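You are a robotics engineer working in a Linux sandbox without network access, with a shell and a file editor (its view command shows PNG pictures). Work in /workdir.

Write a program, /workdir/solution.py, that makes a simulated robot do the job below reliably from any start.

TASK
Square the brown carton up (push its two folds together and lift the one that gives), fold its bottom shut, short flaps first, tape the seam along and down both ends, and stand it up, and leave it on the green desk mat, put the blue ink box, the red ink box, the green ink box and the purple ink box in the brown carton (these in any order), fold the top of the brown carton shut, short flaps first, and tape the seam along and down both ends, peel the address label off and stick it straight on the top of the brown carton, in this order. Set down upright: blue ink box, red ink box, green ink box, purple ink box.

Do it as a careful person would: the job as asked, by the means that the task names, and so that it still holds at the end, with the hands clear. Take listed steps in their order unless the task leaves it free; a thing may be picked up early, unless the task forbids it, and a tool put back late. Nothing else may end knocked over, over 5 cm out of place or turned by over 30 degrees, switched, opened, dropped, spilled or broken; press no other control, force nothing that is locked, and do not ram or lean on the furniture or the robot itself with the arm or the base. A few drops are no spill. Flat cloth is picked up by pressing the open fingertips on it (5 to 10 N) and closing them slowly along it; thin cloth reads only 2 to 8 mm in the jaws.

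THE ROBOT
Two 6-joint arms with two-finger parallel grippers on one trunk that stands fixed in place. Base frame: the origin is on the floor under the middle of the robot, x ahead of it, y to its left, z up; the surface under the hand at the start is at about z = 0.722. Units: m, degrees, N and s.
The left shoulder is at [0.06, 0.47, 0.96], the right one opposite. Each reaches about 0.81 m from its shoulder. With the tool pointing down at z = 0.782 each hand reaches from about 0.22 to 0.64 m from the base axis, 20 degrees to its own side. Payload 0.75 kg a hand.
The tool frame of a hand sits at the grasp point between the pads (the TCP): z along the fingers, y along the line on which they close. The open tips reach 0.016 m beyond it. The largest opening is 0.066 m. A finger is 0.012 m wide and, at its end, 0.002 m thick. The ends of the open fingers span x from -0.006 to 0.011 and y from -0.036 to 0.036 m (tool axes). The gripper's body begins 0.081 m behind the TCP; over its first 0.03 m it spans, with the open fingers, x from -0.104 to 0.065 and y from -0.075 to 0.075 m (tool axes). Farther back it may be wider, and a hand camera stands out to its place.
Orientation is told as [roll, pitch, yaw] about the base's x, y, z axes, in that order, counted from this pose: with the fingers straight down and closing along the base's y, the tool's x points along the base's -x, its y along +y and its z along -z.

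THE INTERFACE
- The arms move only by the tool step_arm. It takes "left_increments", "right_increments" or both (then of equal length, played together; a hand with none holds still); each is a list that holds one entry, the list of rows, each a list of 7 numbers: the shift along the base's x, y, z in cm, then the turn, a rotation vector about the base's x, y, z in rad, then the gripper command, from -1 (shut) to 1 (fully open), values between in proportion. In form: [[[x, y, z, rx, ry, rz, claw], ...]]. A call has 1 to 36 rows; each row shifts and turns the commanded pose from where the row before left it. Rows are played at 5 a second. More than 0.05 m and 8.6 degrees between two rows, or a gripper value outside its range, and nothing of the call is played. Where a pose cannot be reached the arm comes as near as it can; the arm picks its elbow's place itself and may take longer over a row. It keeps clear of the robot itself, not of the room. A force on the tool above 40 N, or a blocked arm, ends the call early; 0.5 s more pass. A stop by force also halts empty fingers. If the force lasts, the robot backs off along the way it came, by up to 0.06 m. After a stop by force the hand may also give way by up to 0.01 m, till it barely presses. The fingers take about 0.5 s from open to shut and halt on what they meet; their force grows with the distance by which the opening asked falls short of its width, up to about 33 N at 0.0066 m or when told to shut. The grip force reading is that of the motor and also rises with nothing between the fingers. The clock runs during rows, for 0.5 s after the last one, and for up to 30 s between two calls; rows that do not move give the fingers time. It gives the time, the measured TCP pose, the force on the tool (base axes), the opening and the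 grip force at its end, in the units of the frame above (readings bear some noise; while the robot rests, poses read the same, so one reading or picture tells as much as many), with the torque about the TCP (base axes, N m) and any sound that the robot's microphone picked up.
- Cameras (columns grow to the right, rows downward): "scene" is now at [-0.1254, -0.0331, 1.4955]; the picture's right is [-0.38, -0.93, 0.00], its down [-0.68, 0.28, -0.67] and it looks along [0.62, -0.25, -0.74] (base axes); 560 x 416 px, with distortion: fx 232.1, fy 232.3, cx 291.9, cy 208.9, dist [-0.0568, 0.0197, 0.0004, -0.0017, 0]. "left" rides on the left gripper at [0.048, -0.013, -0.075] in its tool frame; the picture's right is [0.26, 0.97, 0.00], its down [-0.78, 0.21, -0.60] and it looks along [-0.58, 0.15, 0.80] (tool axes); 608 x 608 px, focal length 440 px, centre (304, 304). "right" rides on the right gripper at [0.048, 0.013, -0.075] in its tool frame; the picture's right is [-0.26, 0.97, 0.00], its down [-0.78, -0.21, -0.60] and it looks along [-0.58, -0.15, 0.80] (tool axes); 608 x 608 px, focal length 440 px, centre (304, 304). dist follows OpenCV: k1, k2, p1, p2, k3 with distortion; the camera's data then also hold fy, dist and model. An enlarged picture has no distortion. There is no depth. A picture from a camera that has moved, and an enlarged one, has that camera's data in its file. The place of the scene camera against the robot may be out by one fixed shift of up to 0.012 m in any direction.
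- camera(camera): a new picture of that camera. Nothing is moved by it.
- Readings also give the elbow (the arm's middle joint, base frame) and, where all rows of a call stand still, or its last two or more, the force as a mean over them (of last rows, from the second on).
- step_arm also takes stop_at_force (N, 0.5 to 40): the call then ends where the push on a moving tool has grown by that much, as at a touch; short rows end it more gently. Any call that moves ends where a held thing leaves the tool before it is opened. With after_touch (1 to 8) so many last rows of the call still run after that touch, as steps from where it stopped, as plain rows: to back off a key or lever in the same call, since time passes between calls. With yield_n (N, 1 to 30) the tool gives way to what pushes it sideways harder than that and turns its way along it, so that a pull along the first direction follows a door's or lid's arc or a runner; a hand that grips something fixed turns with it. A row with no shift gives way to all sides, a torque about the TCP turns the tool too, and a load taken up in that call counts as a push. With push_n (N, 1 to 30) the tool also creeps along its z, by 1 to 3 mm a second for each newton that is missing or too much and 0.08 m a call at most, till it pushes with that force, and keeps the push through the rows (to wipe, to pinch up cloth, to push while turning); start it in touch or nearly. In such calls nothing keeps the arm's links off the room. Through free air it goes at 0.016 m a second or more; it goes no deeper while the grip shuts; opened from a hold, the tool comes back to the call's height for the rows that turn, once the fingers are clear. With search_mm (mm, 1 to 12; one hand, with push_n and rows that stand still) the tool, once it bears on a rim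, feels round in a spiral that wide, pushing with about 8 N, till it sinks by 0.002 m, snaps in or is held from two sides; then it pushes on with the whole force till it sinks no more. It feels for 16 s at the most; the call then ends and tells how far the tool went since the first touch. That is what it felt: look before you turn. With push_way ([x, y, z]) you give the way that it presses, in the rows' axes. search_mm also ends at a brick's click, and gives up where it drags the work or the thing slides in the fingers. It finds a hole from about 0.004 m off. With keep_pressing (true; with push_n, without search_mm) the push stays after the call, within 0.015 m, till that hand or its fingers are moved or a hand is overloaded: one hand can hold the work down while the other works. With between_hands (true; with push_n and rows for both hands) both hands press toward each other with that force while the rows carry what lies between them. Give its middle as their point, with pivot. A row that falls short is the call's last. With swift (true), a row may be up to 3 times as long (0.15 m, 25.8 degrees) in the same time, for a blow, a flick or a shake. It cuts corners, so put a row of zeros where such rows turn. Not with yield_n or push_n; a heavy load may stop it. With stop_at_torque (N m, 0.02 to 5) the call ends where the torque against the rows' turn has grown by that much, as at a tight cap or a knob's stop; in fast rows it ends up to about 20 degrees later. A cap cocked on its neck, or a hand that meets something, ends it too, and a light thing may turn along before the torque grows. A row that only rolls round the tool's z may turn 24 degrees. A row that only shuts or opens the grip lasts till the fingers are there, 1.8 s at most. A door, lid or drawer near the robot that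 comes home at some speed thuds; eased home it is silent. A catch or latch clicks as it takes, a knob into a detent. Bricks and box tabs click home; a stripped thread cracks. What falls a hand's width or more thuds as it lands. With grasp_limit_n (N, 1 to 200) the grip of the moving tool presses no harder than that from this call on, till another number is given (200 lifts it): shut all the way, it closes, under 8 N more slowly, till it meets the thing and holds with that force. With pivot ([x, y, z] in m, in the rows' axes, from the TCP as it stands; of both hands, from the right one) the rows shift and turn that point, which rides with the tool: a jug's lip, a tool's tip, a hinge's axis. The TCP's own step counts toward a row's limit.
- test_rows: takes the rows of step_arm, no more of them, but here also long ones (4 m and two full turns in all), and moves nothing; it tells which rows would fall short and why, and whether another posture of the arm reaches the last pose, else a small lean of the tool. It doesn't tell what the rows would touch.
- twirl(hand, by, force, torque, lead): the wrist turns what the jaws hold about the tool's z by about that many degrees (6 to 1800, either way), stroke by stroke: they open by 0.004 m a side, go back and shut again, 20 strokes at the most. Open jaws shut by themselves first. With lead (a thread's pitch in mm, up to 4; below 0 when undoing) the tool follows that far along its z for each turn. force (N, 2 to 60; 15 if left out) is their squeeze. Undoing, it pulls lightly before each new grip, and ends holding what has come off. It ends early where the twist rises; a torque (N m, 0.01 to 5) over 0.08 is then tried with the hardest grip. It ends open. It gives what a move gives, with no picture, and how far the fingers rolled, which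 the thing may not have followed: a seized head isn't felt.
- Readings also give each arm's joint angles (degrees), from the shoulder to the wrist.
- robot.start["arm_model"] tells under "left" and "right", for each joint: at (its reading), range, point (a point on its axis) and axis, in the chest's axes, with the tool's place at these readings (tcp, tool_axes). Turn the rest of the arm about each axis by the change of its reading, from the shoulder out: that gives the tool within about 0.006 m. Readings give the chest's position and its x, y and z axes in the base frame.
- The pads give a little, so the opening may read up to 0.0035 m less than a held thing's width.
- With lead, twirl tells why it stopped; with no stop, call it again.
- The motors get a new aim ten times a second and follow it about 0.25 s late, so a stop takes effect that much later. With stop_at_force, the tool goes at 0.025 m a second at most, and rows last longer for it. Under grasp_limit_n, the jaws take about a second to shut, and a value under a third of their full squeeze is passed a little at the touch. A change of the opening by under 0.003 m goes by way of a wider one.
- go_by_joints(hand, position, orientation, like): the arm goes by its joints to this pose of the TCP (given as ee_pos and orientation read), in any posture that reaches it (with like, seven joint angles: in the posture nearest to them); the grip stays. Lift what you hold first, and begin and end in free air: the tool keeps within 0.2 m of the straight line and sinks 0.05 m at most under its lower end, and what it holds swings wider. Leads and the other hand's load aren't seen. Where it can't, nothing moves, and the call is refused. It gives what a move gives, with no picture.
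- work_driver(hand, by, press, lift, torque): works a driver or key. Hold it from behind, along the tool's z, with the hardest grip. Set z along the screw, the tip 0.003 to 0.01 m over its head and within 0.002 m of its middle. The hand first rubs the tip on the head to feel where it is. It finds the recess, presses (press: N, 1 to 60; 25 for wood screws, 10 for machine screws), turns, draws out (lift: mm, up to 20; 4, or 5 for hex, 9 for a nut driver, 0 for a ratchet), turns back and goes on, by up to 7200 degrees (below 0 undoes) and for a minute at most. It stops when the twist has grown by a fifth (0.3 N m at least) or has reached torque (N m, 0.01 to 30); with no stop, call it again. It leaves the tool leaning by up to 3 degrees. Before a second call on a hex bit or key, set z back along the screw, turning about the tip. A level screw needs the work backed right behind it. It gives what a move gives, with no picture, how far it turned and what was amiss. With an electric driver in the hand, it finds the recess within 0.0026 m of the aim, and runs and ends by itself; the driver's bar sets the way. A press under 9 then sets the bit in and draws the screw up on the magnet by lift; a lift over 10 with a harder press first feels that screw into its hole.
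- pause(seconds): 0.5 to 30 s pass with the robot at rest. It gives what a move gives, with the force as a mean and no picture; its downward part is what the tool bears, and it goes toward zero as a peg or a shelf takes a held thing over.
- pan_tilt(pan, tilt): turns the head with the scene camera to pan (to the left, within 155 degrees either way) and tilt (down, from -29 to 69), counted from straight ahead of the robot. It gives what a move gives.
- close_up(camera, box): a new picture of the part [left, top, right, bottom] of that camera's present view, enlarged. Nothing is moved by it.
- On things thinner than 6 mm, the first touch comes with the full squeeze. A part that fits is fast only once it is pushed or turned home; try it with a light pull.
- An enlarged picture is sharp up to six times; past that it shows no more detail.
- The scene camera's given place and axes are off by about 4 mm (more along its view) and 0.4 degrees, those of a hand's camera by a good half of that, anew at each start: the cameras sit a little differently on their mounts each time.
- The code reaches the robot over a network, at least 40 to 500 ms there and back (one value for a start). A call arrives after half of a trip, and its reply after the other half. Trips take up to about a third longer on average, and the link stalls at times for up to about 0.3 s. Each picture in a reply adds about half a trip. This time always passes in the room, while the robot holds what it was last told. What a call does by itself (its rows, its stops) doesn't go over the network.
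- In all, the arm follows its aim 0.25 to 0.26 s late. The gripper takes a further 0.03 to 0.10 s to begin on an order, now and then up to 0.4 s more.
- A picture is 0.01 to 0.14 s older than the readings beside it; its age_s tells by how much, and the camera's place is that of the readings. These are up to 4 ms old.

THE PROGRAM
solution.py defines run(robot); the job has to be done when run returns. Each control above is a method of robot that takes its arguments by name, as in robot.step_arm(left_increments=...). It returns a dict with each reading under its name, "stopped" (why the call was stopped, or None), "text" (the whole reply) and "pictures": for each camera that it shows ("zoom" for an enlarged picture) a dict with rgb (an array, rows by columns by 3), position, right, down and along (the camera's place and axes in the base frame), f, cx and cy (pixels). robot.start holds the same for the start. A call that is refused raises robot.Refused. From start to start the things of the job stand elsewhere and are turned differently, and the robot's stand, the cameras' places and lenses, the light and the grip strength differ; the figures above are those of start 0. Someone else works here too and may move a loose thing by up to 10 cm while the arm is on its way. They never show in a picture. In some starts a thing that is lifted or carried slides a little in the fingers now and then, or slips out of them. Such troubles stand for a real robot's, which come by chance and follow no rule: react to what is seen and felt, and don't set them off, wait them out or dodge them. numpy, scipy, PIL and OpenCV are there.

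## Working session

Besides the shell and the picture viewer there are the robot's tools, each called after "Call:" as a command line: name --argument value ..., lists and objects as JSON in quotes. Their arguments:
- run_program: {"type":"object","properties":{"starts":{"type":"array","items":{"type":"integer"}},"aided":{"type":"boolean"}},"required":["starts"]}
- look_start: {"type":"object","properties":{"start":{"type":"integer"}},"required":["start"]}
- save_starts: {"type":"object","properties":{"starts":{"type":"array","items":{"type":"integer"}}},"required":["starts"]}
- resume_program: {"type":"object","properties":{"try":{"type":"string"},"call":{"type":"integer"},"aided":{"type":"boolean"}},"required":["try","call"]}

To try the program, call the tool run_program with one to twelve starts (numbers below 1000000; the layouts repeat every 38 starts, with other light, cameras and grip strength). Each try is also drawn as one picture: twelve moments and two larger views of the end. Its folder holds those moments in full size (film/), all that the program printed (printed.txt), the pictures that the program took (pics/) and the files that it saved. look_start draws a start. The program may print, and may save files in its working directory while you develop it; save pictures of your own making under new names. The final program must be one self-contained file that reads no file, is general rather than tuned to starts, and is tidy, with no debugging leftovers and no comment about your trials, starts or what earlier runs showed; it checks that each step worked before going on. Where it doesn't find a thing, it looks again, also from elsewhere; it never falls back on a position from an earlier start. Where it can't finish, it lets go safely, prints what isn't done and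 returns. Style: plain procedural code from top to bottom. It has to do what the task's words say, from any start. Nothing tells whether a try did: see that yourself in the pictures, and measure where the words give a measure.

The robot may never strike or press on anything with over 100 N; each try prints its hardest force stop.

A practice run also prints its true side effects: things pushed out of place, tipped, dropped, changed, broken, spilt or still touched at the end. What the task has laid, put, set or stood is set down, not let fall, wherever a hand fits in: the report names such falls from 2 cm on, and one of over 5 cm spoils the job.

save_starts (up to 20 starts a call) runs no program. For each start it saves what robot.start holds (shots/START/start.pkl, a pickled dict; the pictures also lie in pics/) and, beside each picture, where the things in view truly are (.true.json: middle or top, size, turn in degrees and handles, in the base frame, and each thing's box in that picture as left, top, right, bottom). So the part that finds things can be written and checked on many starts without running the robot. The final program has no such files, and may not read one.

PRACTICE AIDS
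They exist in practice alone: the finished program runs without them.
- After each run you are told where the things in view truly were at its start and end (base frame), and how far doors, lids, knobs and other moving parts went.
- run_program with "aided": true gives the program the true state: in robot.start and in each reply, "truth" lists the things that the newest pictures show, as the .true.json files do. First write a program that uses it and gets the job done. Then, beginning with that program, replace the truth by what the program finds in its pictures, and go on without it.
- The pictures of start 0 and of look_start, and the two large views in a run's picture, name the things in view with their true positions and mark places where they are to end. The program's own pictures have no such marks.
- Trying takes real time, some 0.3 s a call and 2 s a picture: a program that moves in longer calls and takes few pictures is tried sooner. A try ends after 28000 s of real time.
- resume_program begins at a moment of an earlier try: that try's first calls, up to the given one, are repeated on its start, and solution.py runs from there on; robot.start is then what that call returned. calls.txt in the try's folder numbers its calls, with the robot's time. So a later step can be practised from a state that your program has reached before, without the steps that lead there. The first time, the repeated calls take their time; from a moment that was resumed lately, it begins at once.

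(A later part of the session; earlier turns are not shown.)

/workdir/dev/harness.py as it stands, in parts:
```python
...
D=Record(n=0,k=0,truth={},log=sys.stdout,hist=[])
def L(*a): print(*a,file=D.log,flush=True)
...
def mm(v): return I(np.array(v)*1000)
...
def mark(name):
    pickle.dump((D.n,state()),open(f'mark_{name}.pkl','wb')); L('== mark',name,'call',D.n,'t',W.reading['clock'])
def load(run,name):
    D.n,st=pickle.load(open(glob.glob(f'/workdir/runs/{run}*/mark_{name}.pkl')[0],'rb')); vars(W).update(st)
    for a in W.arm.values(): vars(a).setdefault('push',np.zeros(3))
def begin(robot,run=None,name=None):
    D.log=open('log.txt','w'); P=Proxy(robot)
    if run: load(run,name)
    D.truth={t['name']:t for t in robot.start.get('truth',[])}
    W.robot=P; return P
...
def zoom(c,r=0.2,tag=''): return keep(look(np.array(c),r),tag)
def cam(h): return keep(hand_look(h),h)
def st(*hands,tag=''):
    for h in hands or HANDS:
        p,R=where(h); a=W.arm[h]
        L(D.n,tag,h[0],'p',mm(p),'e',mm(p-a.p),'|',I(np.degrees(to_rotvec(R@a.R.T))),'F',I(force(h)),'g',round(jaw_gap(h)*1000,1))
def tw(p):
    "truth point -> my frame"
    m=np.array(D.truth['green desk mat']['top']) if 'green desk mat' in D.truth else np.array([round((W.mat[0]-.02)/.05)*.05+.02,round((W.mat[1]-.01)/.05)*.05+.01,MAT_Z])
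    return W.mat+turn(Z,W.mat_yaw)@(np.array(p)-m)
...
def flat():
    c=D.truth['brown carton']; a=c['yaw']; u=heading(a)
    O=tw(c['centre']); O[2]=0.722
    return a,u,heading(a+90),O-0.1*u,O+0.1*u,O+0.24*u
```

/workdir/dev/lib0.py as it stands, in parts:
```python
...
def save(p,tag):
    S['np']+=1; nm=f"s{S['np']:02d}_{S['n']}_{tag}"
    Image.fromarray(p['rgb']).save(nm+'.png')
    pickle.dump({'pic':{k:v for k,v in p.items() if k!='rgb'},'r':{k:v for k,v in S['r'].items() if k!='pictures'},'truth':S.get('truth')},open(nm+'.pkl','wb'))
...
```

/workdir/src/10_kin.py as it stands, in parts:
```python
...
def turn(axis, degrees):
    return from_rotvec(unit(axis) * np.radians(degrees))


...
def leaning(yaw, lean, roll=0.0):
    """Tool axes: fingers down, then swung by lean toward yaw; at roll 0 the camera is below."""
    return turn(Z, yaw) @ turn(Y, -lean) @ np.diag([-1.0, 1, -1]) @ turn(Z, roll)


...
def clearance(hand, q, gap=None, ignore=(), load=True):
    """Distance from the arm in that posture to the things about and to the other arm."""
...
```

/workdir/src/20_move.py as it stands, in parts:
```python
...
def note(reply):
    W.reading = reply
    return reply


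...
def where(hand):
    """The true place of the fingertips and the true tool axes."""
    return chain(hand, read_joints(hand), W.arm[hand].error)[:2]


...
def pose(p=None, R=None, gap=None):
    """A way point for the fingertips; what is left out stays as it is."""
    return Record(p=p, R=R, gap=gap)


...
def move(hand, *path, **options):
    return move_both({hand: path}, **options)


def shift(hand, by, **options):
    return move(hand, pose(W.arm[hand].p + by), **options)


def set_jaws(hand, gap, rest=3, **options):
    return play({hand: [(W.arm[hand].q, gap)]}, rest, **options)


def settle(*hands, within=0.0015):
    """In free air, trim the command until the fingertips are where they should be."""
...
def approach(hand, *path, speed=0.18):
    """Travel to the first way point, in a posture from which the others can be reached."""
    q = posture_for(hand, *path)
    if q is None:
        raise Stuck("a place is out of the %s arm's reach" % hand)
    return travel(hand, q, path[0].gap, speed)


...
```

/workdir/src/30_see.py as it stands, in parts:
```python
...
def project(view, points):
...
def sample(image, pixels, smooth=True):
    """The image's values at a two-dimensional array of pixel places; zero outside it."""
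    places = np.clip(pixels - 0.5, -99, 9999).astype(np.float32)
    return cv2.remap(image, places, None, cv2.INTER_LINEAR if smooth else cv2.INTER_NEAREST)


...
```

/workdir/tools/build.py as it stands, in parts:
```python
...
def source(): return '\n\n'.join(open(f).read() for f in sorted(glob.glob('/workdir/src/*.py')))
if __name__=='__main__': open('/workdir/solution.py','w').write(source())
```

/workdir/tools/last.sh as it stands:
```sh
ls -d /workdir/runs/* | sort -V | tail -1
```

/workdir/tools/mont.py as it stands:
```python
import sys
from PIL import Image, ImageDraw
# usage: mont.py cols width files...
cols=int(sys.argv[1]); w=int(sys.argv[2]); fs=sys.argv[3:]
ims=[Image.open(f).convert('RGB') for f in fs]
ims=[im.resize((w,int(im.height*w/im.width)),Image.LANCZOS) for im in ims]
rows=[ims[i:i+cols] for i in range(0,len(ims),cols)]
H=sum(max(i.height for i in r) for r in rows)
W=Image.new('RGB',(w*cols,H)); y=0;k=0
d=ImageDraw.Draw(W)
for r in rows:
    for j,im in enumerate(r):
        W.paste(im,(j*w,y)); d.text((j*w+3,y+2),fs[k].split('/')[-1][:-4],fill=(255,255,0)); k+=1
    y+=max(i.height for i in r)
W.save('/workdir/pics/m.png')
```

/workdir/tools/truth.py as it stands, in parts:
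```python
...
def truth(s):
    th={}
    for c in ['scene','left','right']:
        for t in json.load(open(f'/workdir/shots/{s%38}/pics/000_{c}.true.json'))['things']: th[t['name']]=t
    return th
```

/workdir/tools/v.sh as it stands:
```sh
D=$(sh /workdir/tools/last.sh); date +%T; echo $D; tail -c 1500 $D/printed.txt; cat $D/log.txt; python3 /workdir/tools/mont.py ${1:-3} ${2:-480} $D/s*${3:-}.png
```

Call:
resume_program --try "012_start18" --call 58 --aided true

```text
start 18: the program ran to its end; ended at 152 s after 16 calls; force stops 0; side effects: none; picture: runs/024_start18/film.png
truly, at the start (base frame, m): brown carton middle [0.472, -0.085, 0.724], turned -96.0 degrees; green desk mat top [0.47, -0.09, 0.722], turned -90.0 degrees; blue ink box middle [0.378, 0.166, 0.751], turned 46.0 degrees; brown carton inside top [0.423, -0.08, 0.795], turned -96.0 degrees; red ink box middle [0.362, 0.252, 0.751], turned -64.0 degrees; green ink box middle [0.514, 0.183, 0.751], turned -73.0 degrees; purple ink box middle [0.451, 0.26, 0.751], turned 61.0 degrees; address label middle [0.629, 0.224, 0.795], turned -110.0 degrees; brown carton left bottom flap middle [0.389, -0.046, 0.73], turned to 0.0 degrees (shut 90.0, open 0.0); brown carton front bottom flap middle [0.382, -0.076, 0.724], turned to 0.0 degrees (shut 90.0, open 0.0); brown carton left wall middle [0.476, -0.056, 0.73], turned to 2.0 degrees (shut 90.0, open 0.0); brown carton back bottom flap middle [0.367, -0.215, 0.733], turned to 0.0 degrees (shut 90.0, open 0.0); brown carton back wall middle [0.457, -0.225, 0.733], turned to 178.0 degrees (shut 90.0, open 0.0); brown carton left top flap middle [0.563, -0.065, 0.73], turned to 0.0 degrees (shut 90.0, open 0.0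); brown carton front top flap middle [0.563, -0.095, 0.724], turned to 0.0 degrees (shut 90.0, open 0.0); brown carton back top flap middle [0.548, -0.234, 0.733], turned to 0.0 degrees (shut 90.0, open 0.0)
truly, at the end (base frame, m): green desk mat top [0.47, -0.09, 0.722], turned -90.0 degrees; blue ink box middle [0.378, 0.166, 0.751], turned 46.0 degrees; brown carton inside top [0.423, -0.08, 0.795], turned -96.0 degrees; red ink box middle [0.362, 0.252, 0.751], turned -64.0 degrees; green ink box middle [0.514, 0.183, 0.751], turned -73.0 degrees; purple ink box middle [0.451, 0.26, 0.751], turned 61.0 degrees; address label middle [0.629, 0.224, 0.795], turned -110.0 degrees; red tape gun middle [0.464, -0.424, 0.749], turned 12.0 degrees; brown carton right wall middle [0.454, -0.255, 0.726], turned to 2.0 degrees (shut 90.0, open 0.0); brown carton right bottom flap middle [0.367, -0.245, 0.726], turned to -0.0 degrees (shut 90.0, open 0.0); brown carton back wall middle [0.457, -0.225, 0.733], turned to 178.0 degrees (shut 90.0, open 0.0); brown carton back bottom flap middle [0.367, -0.215, 0.733], turned to 0.0 degrees (shut 90.0, open 0.0); brown carton right top flap middle [0.541, -0.264, 0.726], turned to -0.0 degrees (shut 90.0, open 0.0); brown carton back top flap middle [0.548, -0.234, 0.733], turned to 0.0 degrees (shut 90.0, open 0.0); brown carton front bottom flap middle [0.382, -0.076, 0.724], turned to 0.0 degrees (shut 90.0, open 0.0); brown carton front top flap middle [0.563, -0.095, 0.724], turned to 0.0 degrees (shut 90.0, open 0.0)
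truly, parts that move: brown carton left bottom flap turns from 90 (shut) to 0 (open) degrees: 0 at the start, 0 to 0 on the way, 0 at the end; brown carton front bottom flap turns from 90 (shut) to 0 (open) degrees: 0 at the start, 0 to 0 on the way, 0 at the end; brown carton left wall turns from 90 (shut) to 0 (open) degrees: 2 at the start, 2 to 2 on the way, 2 at the end; brown carton back bottom flap turns from 90 (shut) to 0 (open) degrees: 0 at the start, 0 to 0 on the way, 0 at the end; brown carton back wall turns from 90 (shut) to 0 (open) degrees: 178 at the start, 178 to 178 on the way, 178 at the end; brown carton left top flap turns from 90 (shut) to 0 (open) degrees: 0 at the start, 0 to 0 on the way, 0 at the end; brown carton front top flap turns from 90 (shut) to 0 (open) degrees: 0 at the start, 0 to 0 on the way, 0 at the end; brown carton back top flap turns from 90 (shut) to 0 (open) degrees: 0 at the start, 0 to 0 on the way, 0 at the end
```

```bash
cd /workdir && sh tools/v.sh 3 608
```

```text
03:34:09
/workdir/runs/024_start18
a place is out of the right arm's reach
{'name': 'red tape gun', 'centre': [0.464, -0.424, 0.749], 'size': [0.307, 0.125, 0.058], 'yaw': 12.0, 'tilt': 0, 'foot_top_z': [0.72, 0.778], 'handles': [[0.376, -0.461, 0.749]]}
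```

View /workdir/pics/m.png

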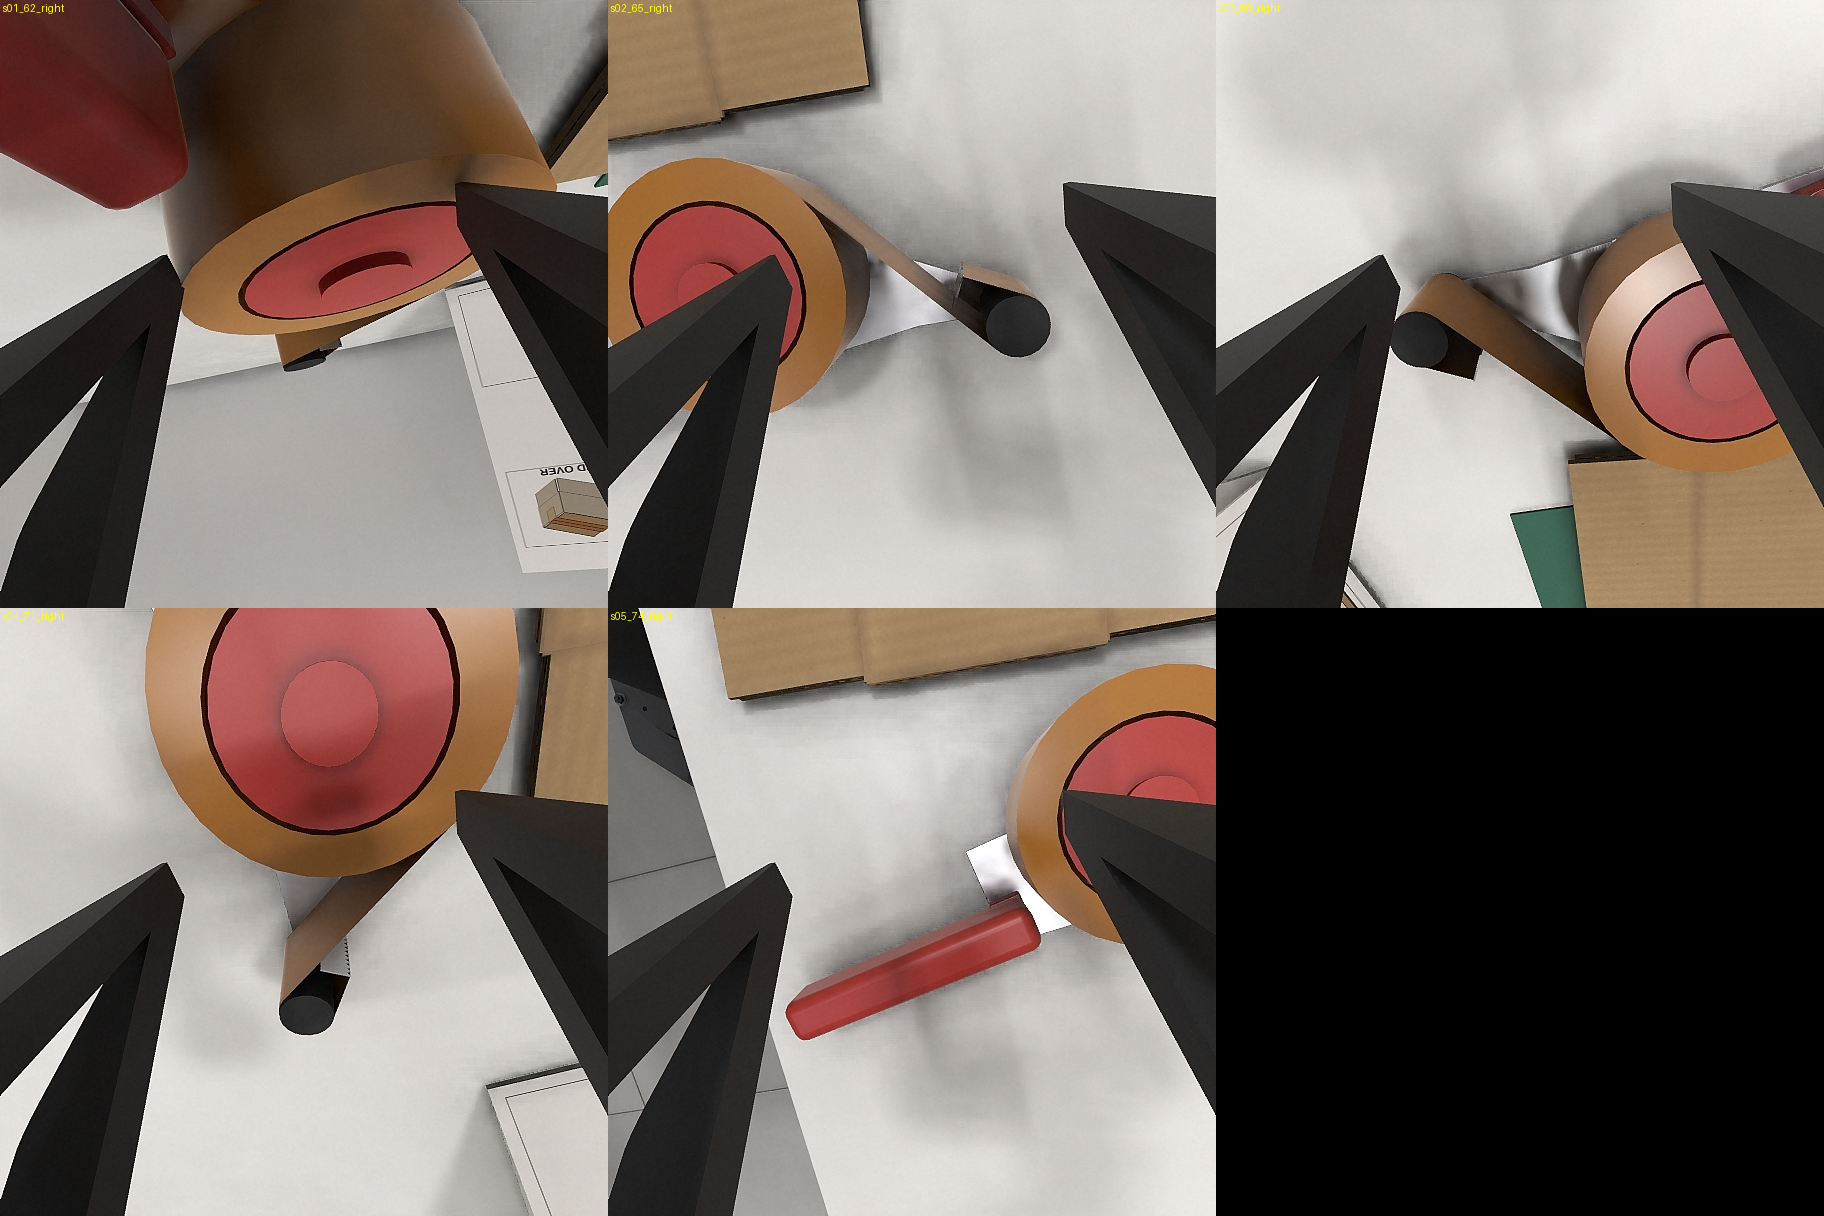

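```bash
cd /workdir && cat > /tmp/a.py <<'E'
import sys; sys.path.insert(0,'/workdir/dev')
from harness import *
from PIL import ImageDraw
ims=[]
for f,z,x0,x1 in [('s02_65_right',0.775,0.0,0.17),('s02_65_right',0.724,0.0,0.17),('s03_68_right',0.775,0.0,0.17),('s04_71_right',0.775,0.0,0.17),('s05_74_right',0.77,-0.17,0.0),('s05_74_right',0.722,-0.17,0)]:
    v,T,s=pickle.load(open(f'/workdir/runs/024_start18/{f}.pkl','rb')); vars(W).update(s); D.truth=T
    g=T['red tape gun']; G=tw(g['centre']); G[2]=z; R=turn(Z,g['yaw']); print(g, (np.array(g['handles'][0])-g['centre'])@R)
    c=0.0003
    xs=np.arange(x0,x1,c); ys=np.arange(0.07,-0.07,-c)
    P=G+xs[None,:,None]*R[:,0]+ys[:,None,None]*R[:,1]
    im=Image.fromarray(sample(v.rgb,project(v,P))); d=ImageDraw.Draw(im)
    for x in np.arange(-0.16,0.17,0.02):
        d.text(((x-x0)/c,0),str(round(x*1000)),fill='blue')
        for y in np.arange(-0.06,0.07,0.02):
            a,b=(x-x0)/c,(0.07-y)/c; d.line([a-3,b,a+3,b],fill='cyan'); d.line([a,b-3,a,b+3],fill='cyan'); d.text((0,b),str(round(y*1000)),fill='blue')
    ims.append(np.array(im))
Image.fromarray(np.vstack([np.hstack(ims[:3]),np.hstack(ims[3:])])).save('pics/m.png')
E
python3 /tmp/a.py
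```

```text
{'name': 'red tape gun', 'centre': [0.464, -0.424, 0.749], 'size': [0.307, 0.125, 0.058], 'yaw': 12.0, 'tilt': 0, 'foot_top_z': [0.72, 0.778], 'handles': [[0.376, -0.461, 0.749]]} [-0.094 -0.018  0.   ]
{'name': 'red tape gun', 'centre': [0.464, -0.424, 0.749], 'size': [0.307, 0.125, 0.058], 'yaw': 12.0, 'tilt': 0, 'foot_top_z': [0.72, 0.778], 'handles': [[0.376, -0.461, 0.749]]} [-0.094 -0.018  0.   ]
{'name': 'red tape gun', 'centre': [0.464, -0.424, 0.749], 'size': [0.307, 0.125, 0.058], 'yaw': 12.0, 'tilt': 0, 'foot_top_z': [0.72, 0.778], 'handles': [[0.376, -0.461, 0.749]]} [-0.094 -0.018  0.   ]
{'name': 'red tape gun', 'centre': [0.464, -0.424, 0.749], 'size': [0.307, 0.125, 0.058], 'yaw': 12.0, 'tilt': 0, 'foot_top_z': [0.72, 0.778], 'handles': [[0.376, -0.461, 0.749]]} [-0.094 -0.018  0.   ]
{'name': 'red tape gun', 'centre': [0.464, -0.424, 0.749], 'size': [0.307, 0.125, 0.058], 'yaw': 12.0, 'tilt': 0, 'foot_top_z': [0.72, 0.778], 'handles': [[0.376, -0.461, 0.749]]} [-0.094 -0.018  0.   ]
{'name': 'red tape gun', 'centre': [0.464, -0.424, 0.749], 'size': [0.307, 0.125, 0.058], 'yaw': 12.0, 'tilt': 0, 'foot_top_z': [0.72, 0.778], 'handles': [[0.376, -0.461, 0.749]]} [-0.094 -0.018  0.   ]
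```

View /workdir/pics/m.png

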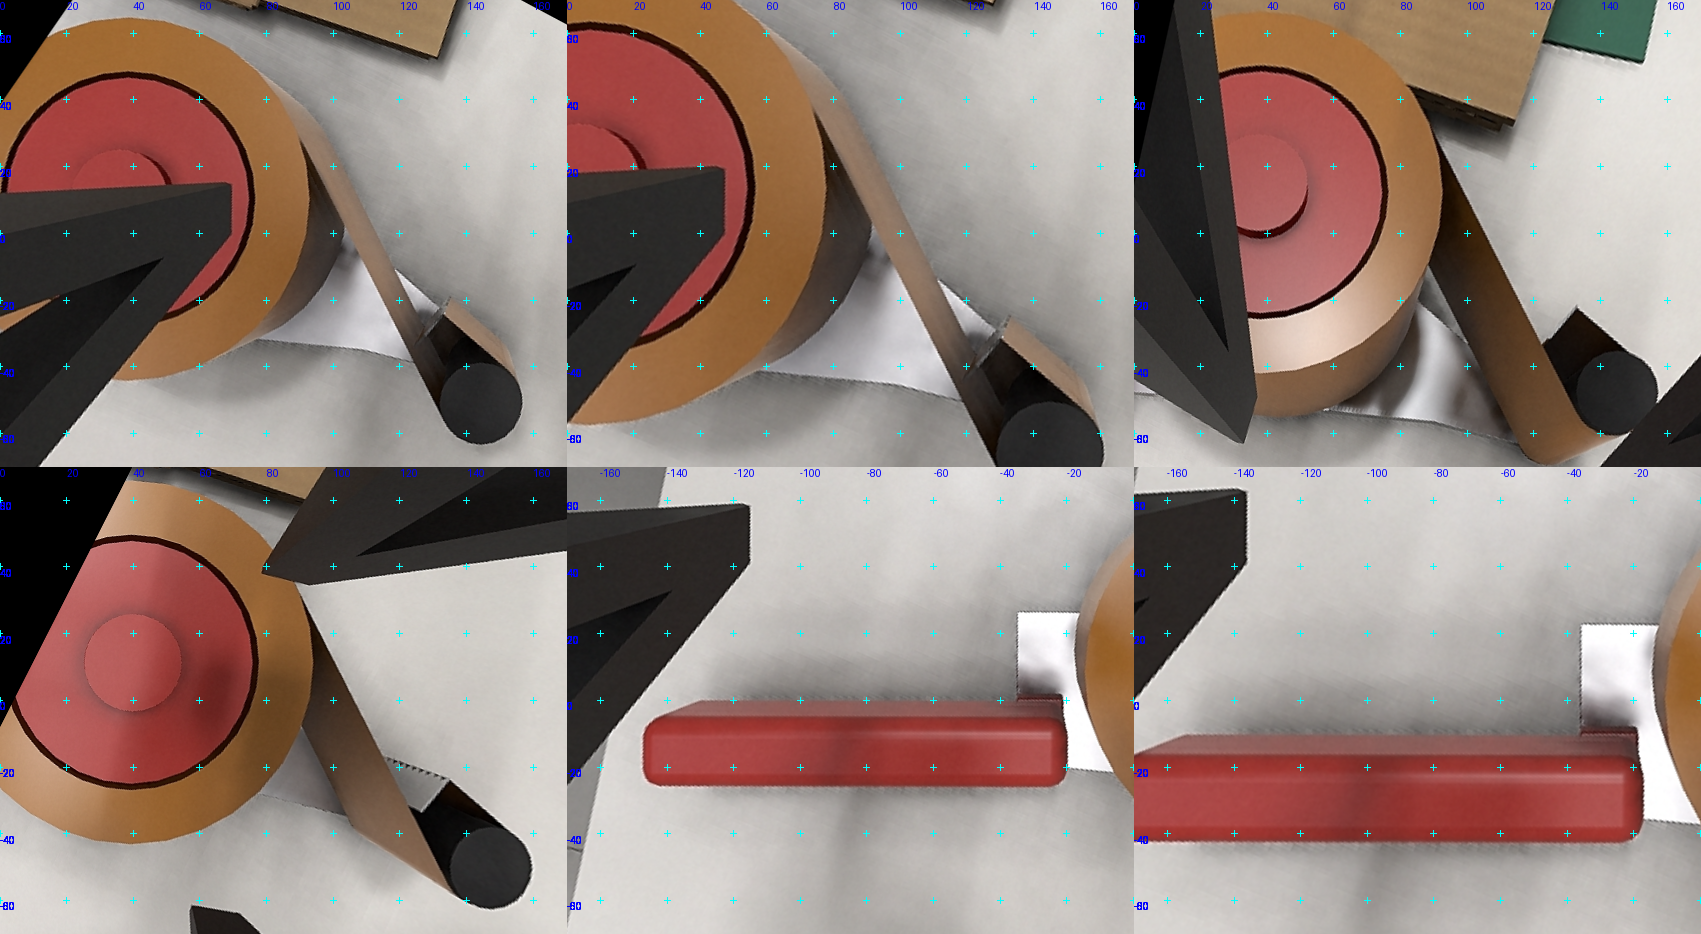

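```bash
cd /workdir
cat > solution.py <<'E'
import sys; sys.path.insert(0,'/workdir/dev')
from harness import *
ROLLER=np.array([0.142,-0.0505,0])
def gun():
    g=D.truth.get('red tape gun')
    if not g: return L('no gun')
    p,R=where('right'); L('   G centre',mm((tw(g['centre'])-p)@R),'handle',mm((tw(g['handles'][0])-p)@R),g['yaw'],g['tilt'],[ (k,{a:b for a,b in t.items() if a not in('name','box')}) for k,t in D.truth.items() if 'tape' in k and 'gun' not in k])
def run(robot):
    P=begin(robot,'012','cal'); h='right'
    zoom(W.mat-0.2*Y,0.3); g=D.truth['red tape gun']; G=tw(g['centre']); Rg=turn(Z,g['yaw'])
    a,u,v,A,B,C=flat()
    grip=np.array([-0.046,-0.018,-0.019]); Rt=leaning(0,0,0)
    p=G+Rg@grip; R=Rg@Rt
    approach(h,pose(p+0.08*Z,R,0.055)); move(h,pose(p),speed=0.06,rest=1); set_jaws(h,0.0,rest=5); st(h); cam(h)
    W.arm[h].load=Record(mass=0.35,centre=(np.array([0.03,0,0])-grip)@Rt,balls=np.array([[*((np.array(c)-grip)@Rt),r] for c,r in (([0.038,0.01,0],0.06),(ROLLER,0.035),([-0.14,-0.018,0],0.02))]))
    shift(h,0.12*Z,speed=0.05,rest=3); st(h); zoom(p+0.1*Z,0.25); gun()
    def tool(roller,tilt,t):
        Rg=turn(np.cross(Z,t),tilt)@np.column_stack([-Z,-t,np.cross(Z,t)])
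        return pose(roller+Rg@(grip-ROLLER),Rg@Rt)
    S=C-0.03*u; S[2]=0.7345+0.012
    approach(h,tool(S+0.06*Z,20,-u),tool(S-0.15*u,20,-u),speed=0.12); note(P.pause(seconds=1)); st(h)
    zoom(S+0.15*Z,0.25); gun(); cam(h)
    mark('gun')
E
```

```text
(no output)
```

Call:
resume_program --try "012_start18" --call 58 --aided true

```text
start 18: the program crashed; ended at 119 s after 1 calls; force stops 0; side effects: none; picture: runs/025_start18/film.png
truly, at the start (base frame, m): brown carton middle [0.472, -0.085, 0.724], turned -96.0 degrees; green desk mat top [0.47, -0.09, 0.722], turned -90.0 degrees; blue ink box middle [0.378, 0.166, 0.751], turned 46.0 degrees; brown carton inside top [0.423, -0.08, 0.795], turned -96.0 degrees; red ink box middle [0.362, 0.252, 0.751], turned -64.0 degrees; green ink box middle [0.514, 0.183, 0.751], turned -73.0 degrees; purple ink box middle [0.451, 0.26, 0.751], turned 61.0 degrees; address label middle [0.629, 0.224, 0.795], turned -110.0 degrees; brown carton left bottom flap middle [0.389, -0.046, 0.73], turned to 0.0 degrees (shut 90.0, open 0.0); brown carton front bottom flap middle [0.382, -0.076, 0.724], turned to 0.0 degrees (shut 90.0, open 0.0); brown carton left wall middle [0.476, -0.056, 0.73], turned to 2.0 degrees (shut 90.0, open 0.0); brown carton back bottom flap middle [0.367, -0.215, 0.733], turned to 0.0 degrees (shut 90.0, open 0.0); brown carton back wall middle [0.457, -0.225, 0.733], turned to 178.0 degrees (shut 90.0, open 0.0); brown carton left top flap middle [0.563, -0.065, 0.73], turned to 0.0 degrees (shut 90.0, open 0.0); brown carton front top flap middle [0.563, -0.095, 0.724], turned to 0.0 degrees (shut 90.0, open 0.0); brown carton back top flap middle [0.548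, -0.234, 0.733], turned to 0.0 degrees (shut 90.0, open 0.0)
truly, at the end (base frame, m): brown carton middle [0.472, -0.085, 0.724], turned -96.0 degrees; green desk mat top [0.47, -0.09, 0.722], turned -90.0 degrees; blue ink box middle [0.378, 0.166, 0.751], turned 46.0 degrees; brown carton inside top [0.423, -0.08, 0.795], turned -96.0 degrees; red ink box middle [0.362, 0.252, 0.751], turned -64.0 degrees; green ink box middle [0.514, 0.183, 0.751], turned -73.0 degrees; purple ink box middle [0.451, 0.26, 0.751], turned 61.0 degrees; address label middle [0.629, 0.224, 0.795], turned -110.0 degrees
truly, parts that move: brown carton left bottom flap turns from 90 (shut) to 0 (open) degrees: 0 at the start, 0 to 0 on the way, 0 at the end; brown carton front bottom flap turns from 90 (shut) to 0 (open) degrees: 0 at the start, 0 to 0 on the way, 0 at the end; brown carton left wall turns from 90 (shut) to 0 (open) degrees: 2 at the start, 2 to 2 on the way, 2 at the end; brown carton back bottom flap turns from 90 (shut) to 0 (open) degrees: 0 at the start, 0 to 0 on the way, 0 at the end; brown carton back wall turns from 90 (shut) to 0 (open) degrees: 178 at the start, 178 to 178 on the way, 178 at the end; brown carton left top flap turns from 90 (shut) to 0 (open) degrees: 0 at the start, 0 to 0 on the way, 0 at the end; brown carton front top flap turns from 90 (shut) to 0 (open) degrees: 0 at the start, 0 to 0 on the way, 0 at the end; brown carton back top flap turns from 90 (shut) to 0 (open) degrees: 0 at the start, 0 to 0 on the way, 0 at the end
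Traceback (most recent call last):
  File "solution.py", line 10, in run
    zoom(W.mat-0.2*Y,0.3); g=D.truth['red tape gun']; G=tw(g['centre']); Rg=turn(Z,g['yaw'])
                             ~~~~~~~^^^^^^^^^^^^^^^^
KeyError: 'red tape gun'
```

```bash
cd /workdir && sh tools/v.sh 3 520
```

```text
03:35:44
/workdir/runs/025_start18
Traceback (most recent call last):
  File "solution.py", line 10, in run
    zoom(W.mat-0.2*Y,0.3); g=D.truth['red tape gun']; G=tw(g['centre']); Rg=turn(Z,g['yaw'])
                             ~~~~~~~^^^^^^^^^^^^^^^^
KeyError: 'red tape gun'
```

View /workdir/pics/m.png

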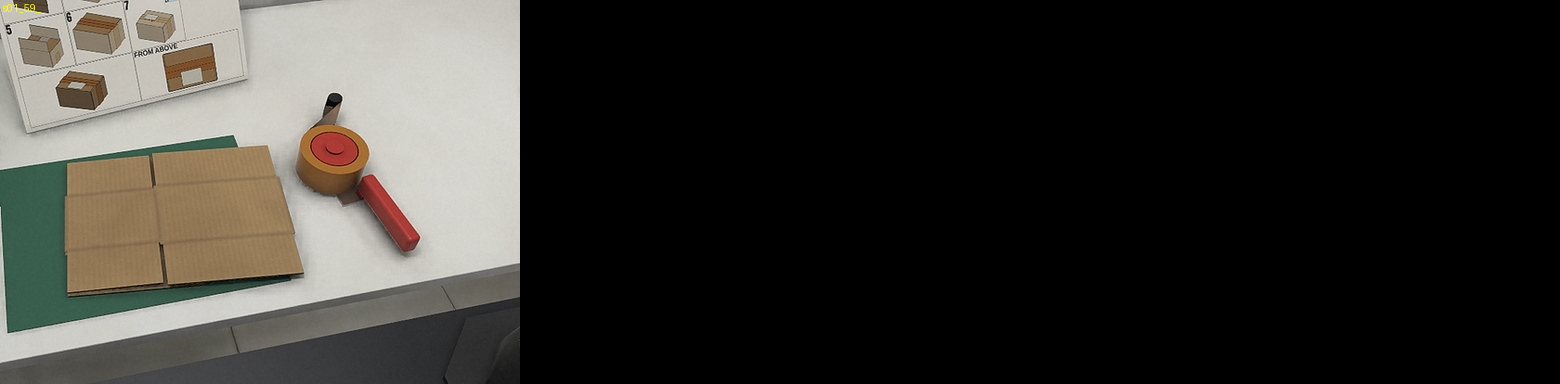

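```bash
cd /workdir && cat > tools/dry.py <<'E'
"dry run of solution.py with a fake robot (ideal arms, last picture and truth of the mark's run)"
import sys,os,glob,pickle,runpy
sys.path.insert(0,'/workdir/dev'); os.makedirs('/tmp/dry',exist_ok=True); os.chdir('/tmp/dry')
import harness as H, numpy as np
from scipy.spatial.transform import Rotation
class Fake:
    Refused=Exception
    @property
    def start(s): return {'truth':list(s.last()[1].values())}
    def last(s):
        fs=[f for f in glob.glob(f'/workdir/runs/{H.D.run}*/s*.pkl') if int(f.split('/')[-1].split('_')[1])<=H.D.n0] or ['/workdir/runs/025_start18/s01_59_.pkl']
        return pickle.load(open(sorted(fs)[-1],'rb'))
    def __getattr__(s,name):
        def f(**kw):
            r=dict(H.W.reading); r['stopped']=None; r['text']=''; r.pop('truth',None)
            for h in H.HANDS:
                q=H.W.arm[h].q
                if name=='go_by_joints' and kw['hand']==h: q=np.delete(kw['like'],2)*H.JOINT_SIGN[h]
                r[h+'_joint angles']=np.insert(q*H.JOINT_SIGN[h],2,0); r[h+'_finger_gap']=H.W.arm[h].gap
                c=H.clearance(h,q)
                if c<0 and name=='step_arm': print('  call',H.D.n,h,'clearance',round(c*1000))
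            if name in('camera','close_up'):
                v=s.last()[0]; pic=dict(rgb=v.rgb,position=v.p,right=v.R[:,0],down=v.R[:,1],along=v.R[:,2],f=v.f[0],cx=v.centre[0],cy=v.centre[1])
                return {'pictures':{k:pic for k in('zoom','scene','left','right')}}
            return r
        return f
runpy.run_path('/workdir/solution.py')['run'](Fake()); print('dry ok, calls',H.D.n)
E
python3 - <<'E'
s=open('/workdir/dev/harness.py').read()
s=s.replace("    for a in W.arm.values(): vars(a)","    D.run,D.n0=run,D.n\n    for a in W.arm.values(): vars(a)")
open('/workdir/dev/harness.py','w').write(s)
s=open('/workdir/solution.py').read()
s=s.replace("g=D.truth['red tape gun'];","g=dict(centre=[0.473,-0.433,0.749],yaw=7.0);")
s+='''    approach('left',pose(A+0.025*u+0.04*Z,leaning(a,35,180),OPEN)); move('left',pose(A+0.025*u+0.014*Z),speed=0.04); W.arm['left'].push=-8*Z; move('left',pose(),rest=1); st('left')
    move(h,tool(S+0.01*Z,20,-u),speed=0.05,rest=2); settle(h); st(h); zoom(S+0.03*Z,0.09)
    for dz in (0.003,-0.002,-0.006):
        move(h,tool(S+dz*Z,20,-u),speed=0.03,rest=2); st(h)
    zoom(S+0.03*Z,0.09); mark('down')
    for s in (0.02,0.05,0.10,0.15):
        move(h,tool(S+dz*Z-s*u,20,-u),speed=0.03,rest=1); st(h); zoom(S-s*u+0.05*Z,0.16); gun()
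    mark('pulled'); L(list(D.truth))
'''
open('/workdir/solution.py','w').write(s)
E
python3 tools/dry.py
```

```text
  call 76 right clearance -5
  call 77 right clearance -10
  call 78 right clearance -15
  call 80 right clearance -14
  call 82 right clearance -14
  call 84 right clearance -14
  call 86 right clearance -15
dry ok, calls 87
```

Call:
resume_program --try "012_start18" --call 58 --aided true

```text
start 18: the program ran to its end; ended at 171 s after 31 calls; force stops 0; side effects: ink carton left is still touched; wp gun is still touched; picture: runs/026_start18/film.png
truly, at the start (base frame, m): brown carton middle [0.472, -0.085, 0.724], turned -96.0 degrees; green desk mat top [0.47, -0.09, 0.722], turned -90.0 degrees; blue ink box middle [0.378, 0.166, 0.751], turned 46.0 degrees; brown carton inside top [0.423, -0.08, 0.795], turned -96.0 degrees; red ink box middle [0.362, 0.252, 0.751], turned -64.0 degrees; green ink box middle [0.514, 0.183, 0.751], turned -73.0 degrees; purple ink box middle [0.451, 0.26, 0.751], turned 61.0 degrees; address label middle [0.629, 0.224, 0.795], turned -110.0 degrees; brown carton left bottom flap middle [0.389, -0.046, 0.73], turned to 0.0 degrees (shut 90.0, open 0.0); brown carton front bottom flap middle [0.382, -0.076, 0.724], turned to 0.0 degrees (shut 90.0, open 0.0); brown carton left wall middle [0.476, -0.056, 0.73], turned to 2.0 degrees (shut 90.0, open 0.0); brown carton back bottom flap middle [0.367, -0.215, 0.733], turned to 0.0 degrees (shut 90.0, open 0.0); brown carton back wall middle [0.457, -0.225, 0.733], turned to 178.0 degrees (shut 90.0, open 0.0); brown carton left top flap middle [0.563, -0.065, 0.73], turned to 0.0 degrees (shut 90.0, open 0.0); brown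 carton front top flap middle [0.563, -0.095, 0.724], turned to 0.0 degrees (shut 90.0, open 0.0); brown carton back top flap middle [0.548, -0.234, 0.733], turned to 0.0 degrees (shut 90.0, open 0.0)
truly, at the end (base frame, m): brown carton middle [0.473, -0.085, 0.724], turned -96.0 degrees; blue ink box middle [0.378, 0.166, 0.751], turned 46.0 degrees; brown carton inside top [0.423, -0.08, 0.795], turned -96.0 degrees; red ink box middle [0.362, 0.252, 0.751], turned -64.0 degrees; green ink box middle [0.514, 0.183, 0.751], turned -73.0 degrees; purple ink box middle [0.451, 0.26, 0.751], turned 61.0 degrees; address label middle [0.629, 0.224, 0.795], turned -110.0 degrees; brown carton left wall middle [0.476, -0.056, 0.73], turned to 2.0 degrees (shut 90.0, open 0.0); red tape gun middle [0.491, -0.146, 0.887], turned -38.0 degrees; brown carton left top flap middle [0.563, -0.065, 0.73], turned to 0.0 degrees (shut 90.0, open 0.0); brown carton left bottom flap middle [0.389, -0.046, 0.73], turned to 0.0 degrees (shut 90.0, open 0.0); brown carton front top flap middle [0.563, -0.095, 0.724], turned to 0.0 degrees (shut 90.0, open 0.0); brown carton front bottom flap middle [0.382, -0.076, 0.724], turned to 0.0 degrees (shut 90.0, open 0.0); brown carton back wall middle [0.457, -0.225, 0.733], turned to 178.0 degrees (shut 90.0, open 0.0); brown carton back top flap middle [0.548, -0.234, 0.733], turned to 0.0 degrees (shut 90.0, open 0.0); brown carton back bottom flap middle [0.367, -0.215, 0.733], turned to 0.0 degrees (shut 90.0, open 0.0)
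truly, parts that move: brown carton left bottom flap turns from 90 (shut) to 0 (open) degrees: 0 at the start, 0 to 0 on the way, 0 at the end; brown carton front bottom flap turns from 90 (shut) to 0 (open) degrees: 0 at the start, 0 to 0 on the way, 0 at the end; brown carton left wall turns from 90 (shut) to 0 (open) degrees: 2 at the start, 2 to 2 on the way, 2 at the end; brown carton back bottom flap turns from 90 (shut) to 0 (open) degrees: 0 at the start, 0 to 0 on the way, 0 at the end; brown carton back wall turns from 90 (shut) to 0 (open) degrees: 178 at the start, 178 to 178 on the way, 178 at the end; brown carton left top flap turns from 90 (shut) to 0 (open) degrees: 0 at the start, 0 to 0 on the way, 0 at the end; brown carton front top flap turns from 90 (shut) to 0 (open) degrees: 0 at the start, 0 to 0 on the way, 0 at the end; brown carton back top flap turns from 90 (shut) to 0 (open) degrees: 0 at the start, 0 to 0 on the way, 0 at the end
```

```bash
cd /workdir && sh tools/v.sh 4 400
```

```text
03:39:12
/workdir/runs/026_start18
62  r p 428 -459 730 e 0 -1 0 | 0 0 0 F 0 0 5 g 21.8
64  r p 428 -458 847 e 0 -1 -3 | 0 0 1 F 2 0 -10 g 21.8
   G centre -48 16 6 handle 36 -1 -35 8.0 27 []
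68  r p 472 -266 991 e 1 -3 -3 | 0 0 0 F 1 0 -1 g 21.8
   G centre -50 19 6 handle 32 1 -40 -37.0 117 []
== mark gun call 70 t 143.1
73  l p 480 -12 735 e 1 -1 -1 | 0 0 0 F -4 3 6 g 65.9
76  r p 471 -263 944 e 0 0 0 | 0 0 0 F -3 -3 -2 g 21.8
78  r p 472 -263 939 e 0 0 1 | 0 0 0 F -3 -4 0 g 21.8
79  r p 472 -263 933 e 1 1 1 | 0 0 0 F -2 -3 1 g 21.8
80  r p 472 -262 930 e 0 1 2 | 0 0 0 F -4 -3 0 g 21.8
== mark down call 81 t 160.7
82  r p 475 -243 928 e 1 0 0 | 0 0 0 F -3 -5 -1 g 21.8
   G centre -51 18 6 handle 31 1 -40 -38.0 117 []
84  r p 478 -214 928 e 1 0 0 | 0 1 0 F -3 -6 0 g 21.8
   G centre -50 18 6 handle 31 1 -40 -38.0 117 []
86  r p 482 -163 928 e 0 1 0 | 0 1 0 F -4 -5 -1 g 21.8
   G centre -50 18 6 handle 31 1 -40 -38.0 116 []
88  r p 487 -112 928 e 0 2 -1 | 0 1 0 F -4 -6 0 g 21.8
   G centre -50 19 7 handle 32 2 -39 -38.0 116 []
== mark pulled call 89 t 171.0
['brown carton', 'green desk mat', 'blue ink box', 'brown carton inside', 'red ink box', 'green ink box', 'purple ink box', 'address label', 'brown carton left wall', 'red tape gun', 'brown carton left top flap', 'brown carton left bottom flap', 'brown carton front top flap', 'brown carton front bottom flap', 'brown carton back wall', 'brown carton back top flap']
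```

View /workdir/pics/m.png

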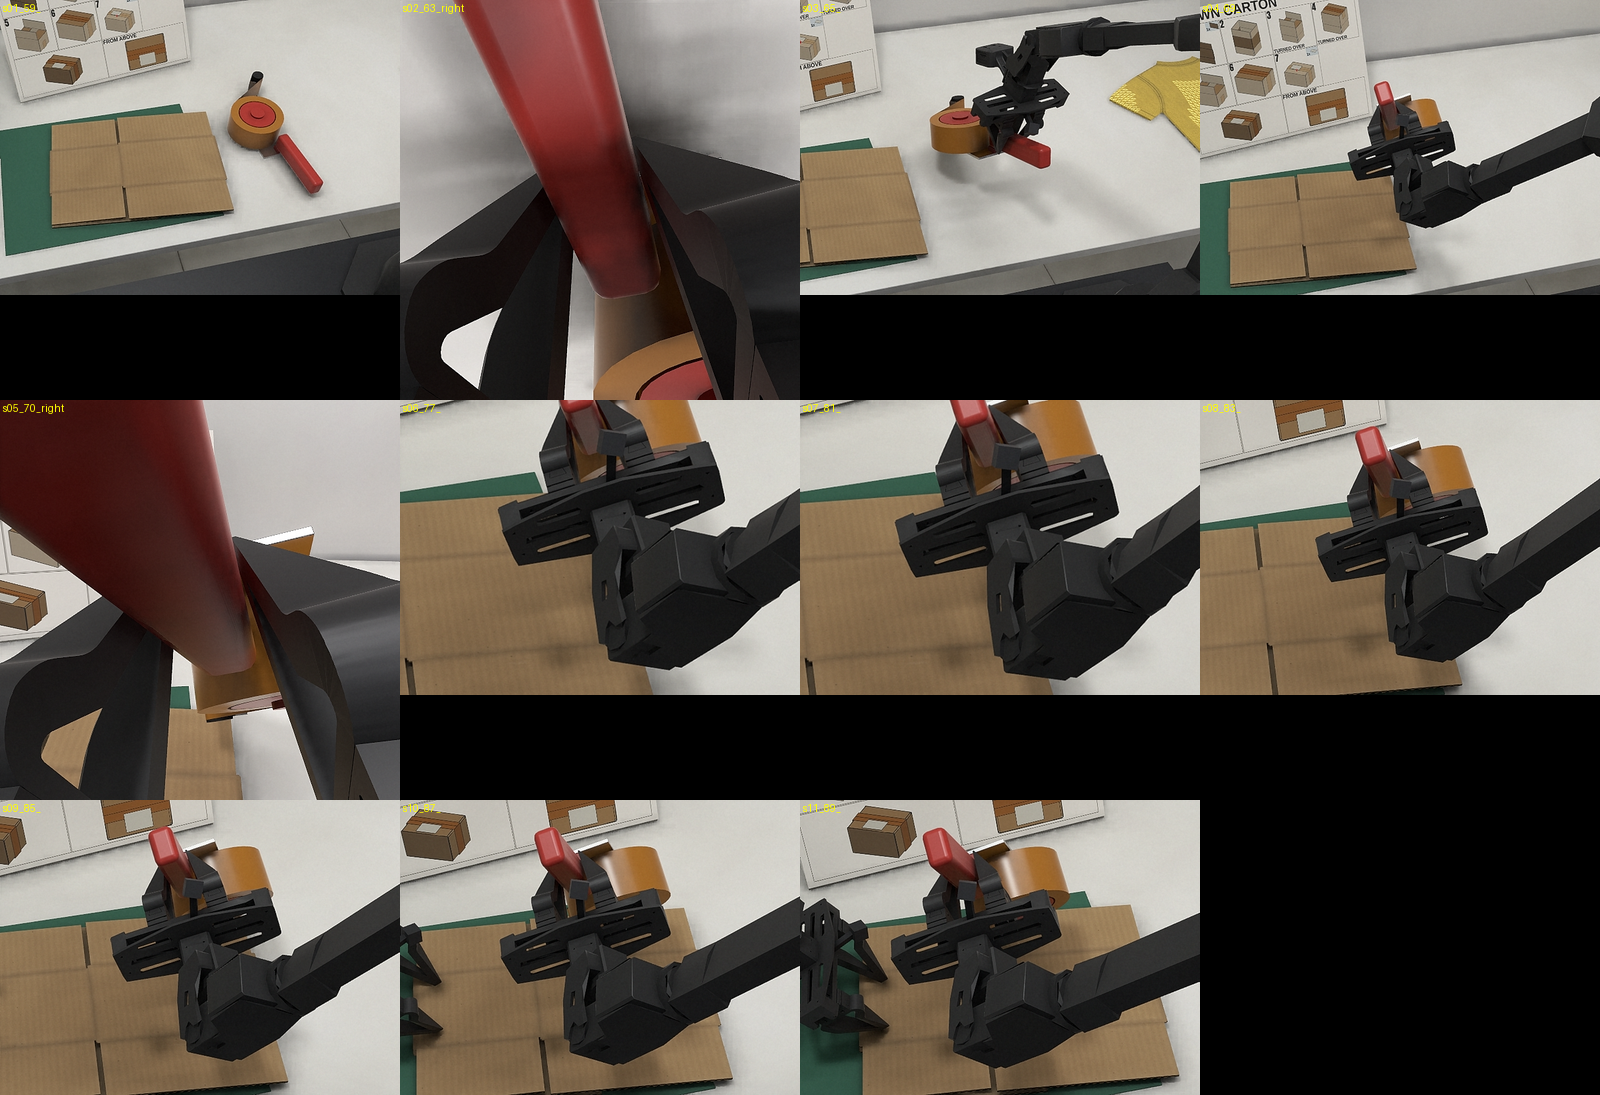

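```bash
cd /workdir && cat >> dev/harness.py <<'E'
ROLLER_=np.array([0.142,-0.0505,0])
def tgun():
    g=D.truth.get('red tape gun')
    if not g: return L('no gun')
    p,R=where('right'); c=(tw(g['centre'])-p)@R; hd=(tw(g['handles'][0])-p)@R
    d=c-hd; beta=np.degrees(np.arctan2(d[2],-d[0])); tw_=np.degrees(np.arcsin(d[1]/np.linalg.norm(d)))-10.8
    L('   G centre',mm(c),'beta',round(beta),'twist',round(tw_),[ (k,{a:b for a,b in t.items() if a not in('name','box')}) for k,t in D.truth.items() if 'tape' in k and 'gun' not in k])
    return c,beta
def gtool(roller,tilt,t):
    c,beta=W.g; Rtg=np.array([(-cos(beta),0,sin(beta)),(0,1,0),(-sin(beta),0,-cos(beta))]).T
    Rg=turn(np.cross(Z,t),tilt)@np.column_stack([-Z,-t,np.cross(Z,t)])
    R=Rg@Rtg.T
    return pose(roller-Rg@ROLLER_-R@c,R)
E
cat > solution.py <<'E'
import sys; sys.path.insert(0,'/workdir/dev')
from harness import *
def run(robot):
    P=begin(robot,'026','gun'); h='right'
    W.g=(np.array([-0.050,0.0185,0.006]),29.3)
    zoom(W.mat,0.3); a,u,v,A,B,C=flat(); t=-v
    S=B+0.04*u+0.09*v; S[2]=0.7345+0.012
    approach('left',pose(A+0.09*u+0.04*Z,leaning(-58,40,180),OPEN)); move('left',pose(A+0.09*u+0.015*Z),speed=0.04); W.arm['left'].push=-12*Z; move('left',pose(),rest=1); st('left')
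    approach(h,gtool(S+0.04*Z,20,t),gtool(S+0.18*t,20,t),speed=0.1)
    move(h,gtool(S+0.01*Z,20,t),speed=0.05,rest=2); st(h); zoom(S+0.03*Z,0.09)
    for dz in (0.002,-0.003,-0.008):
        move(h,gtool(S+dz*Z,20,t),speed=0.03,rest=2); st(h)
    zoom(S+0.03*Z,0.09); cam(h); tgun(); mark('down')
    for s in (0.02,0.05,0.10,0.15):
        move(h,gtool(S+dz*Z+s*t,20,t),speed=0.03,rest=1); st(h); zoom(S+s*t+0.05*Z,0.14); tgun()
    cam('left')
    W.x=(S+dz*Z+s*t,t);mark('pulled')
E
python3 tools/dry.py | tail -1
```

```text
dry ok, calls 92
```

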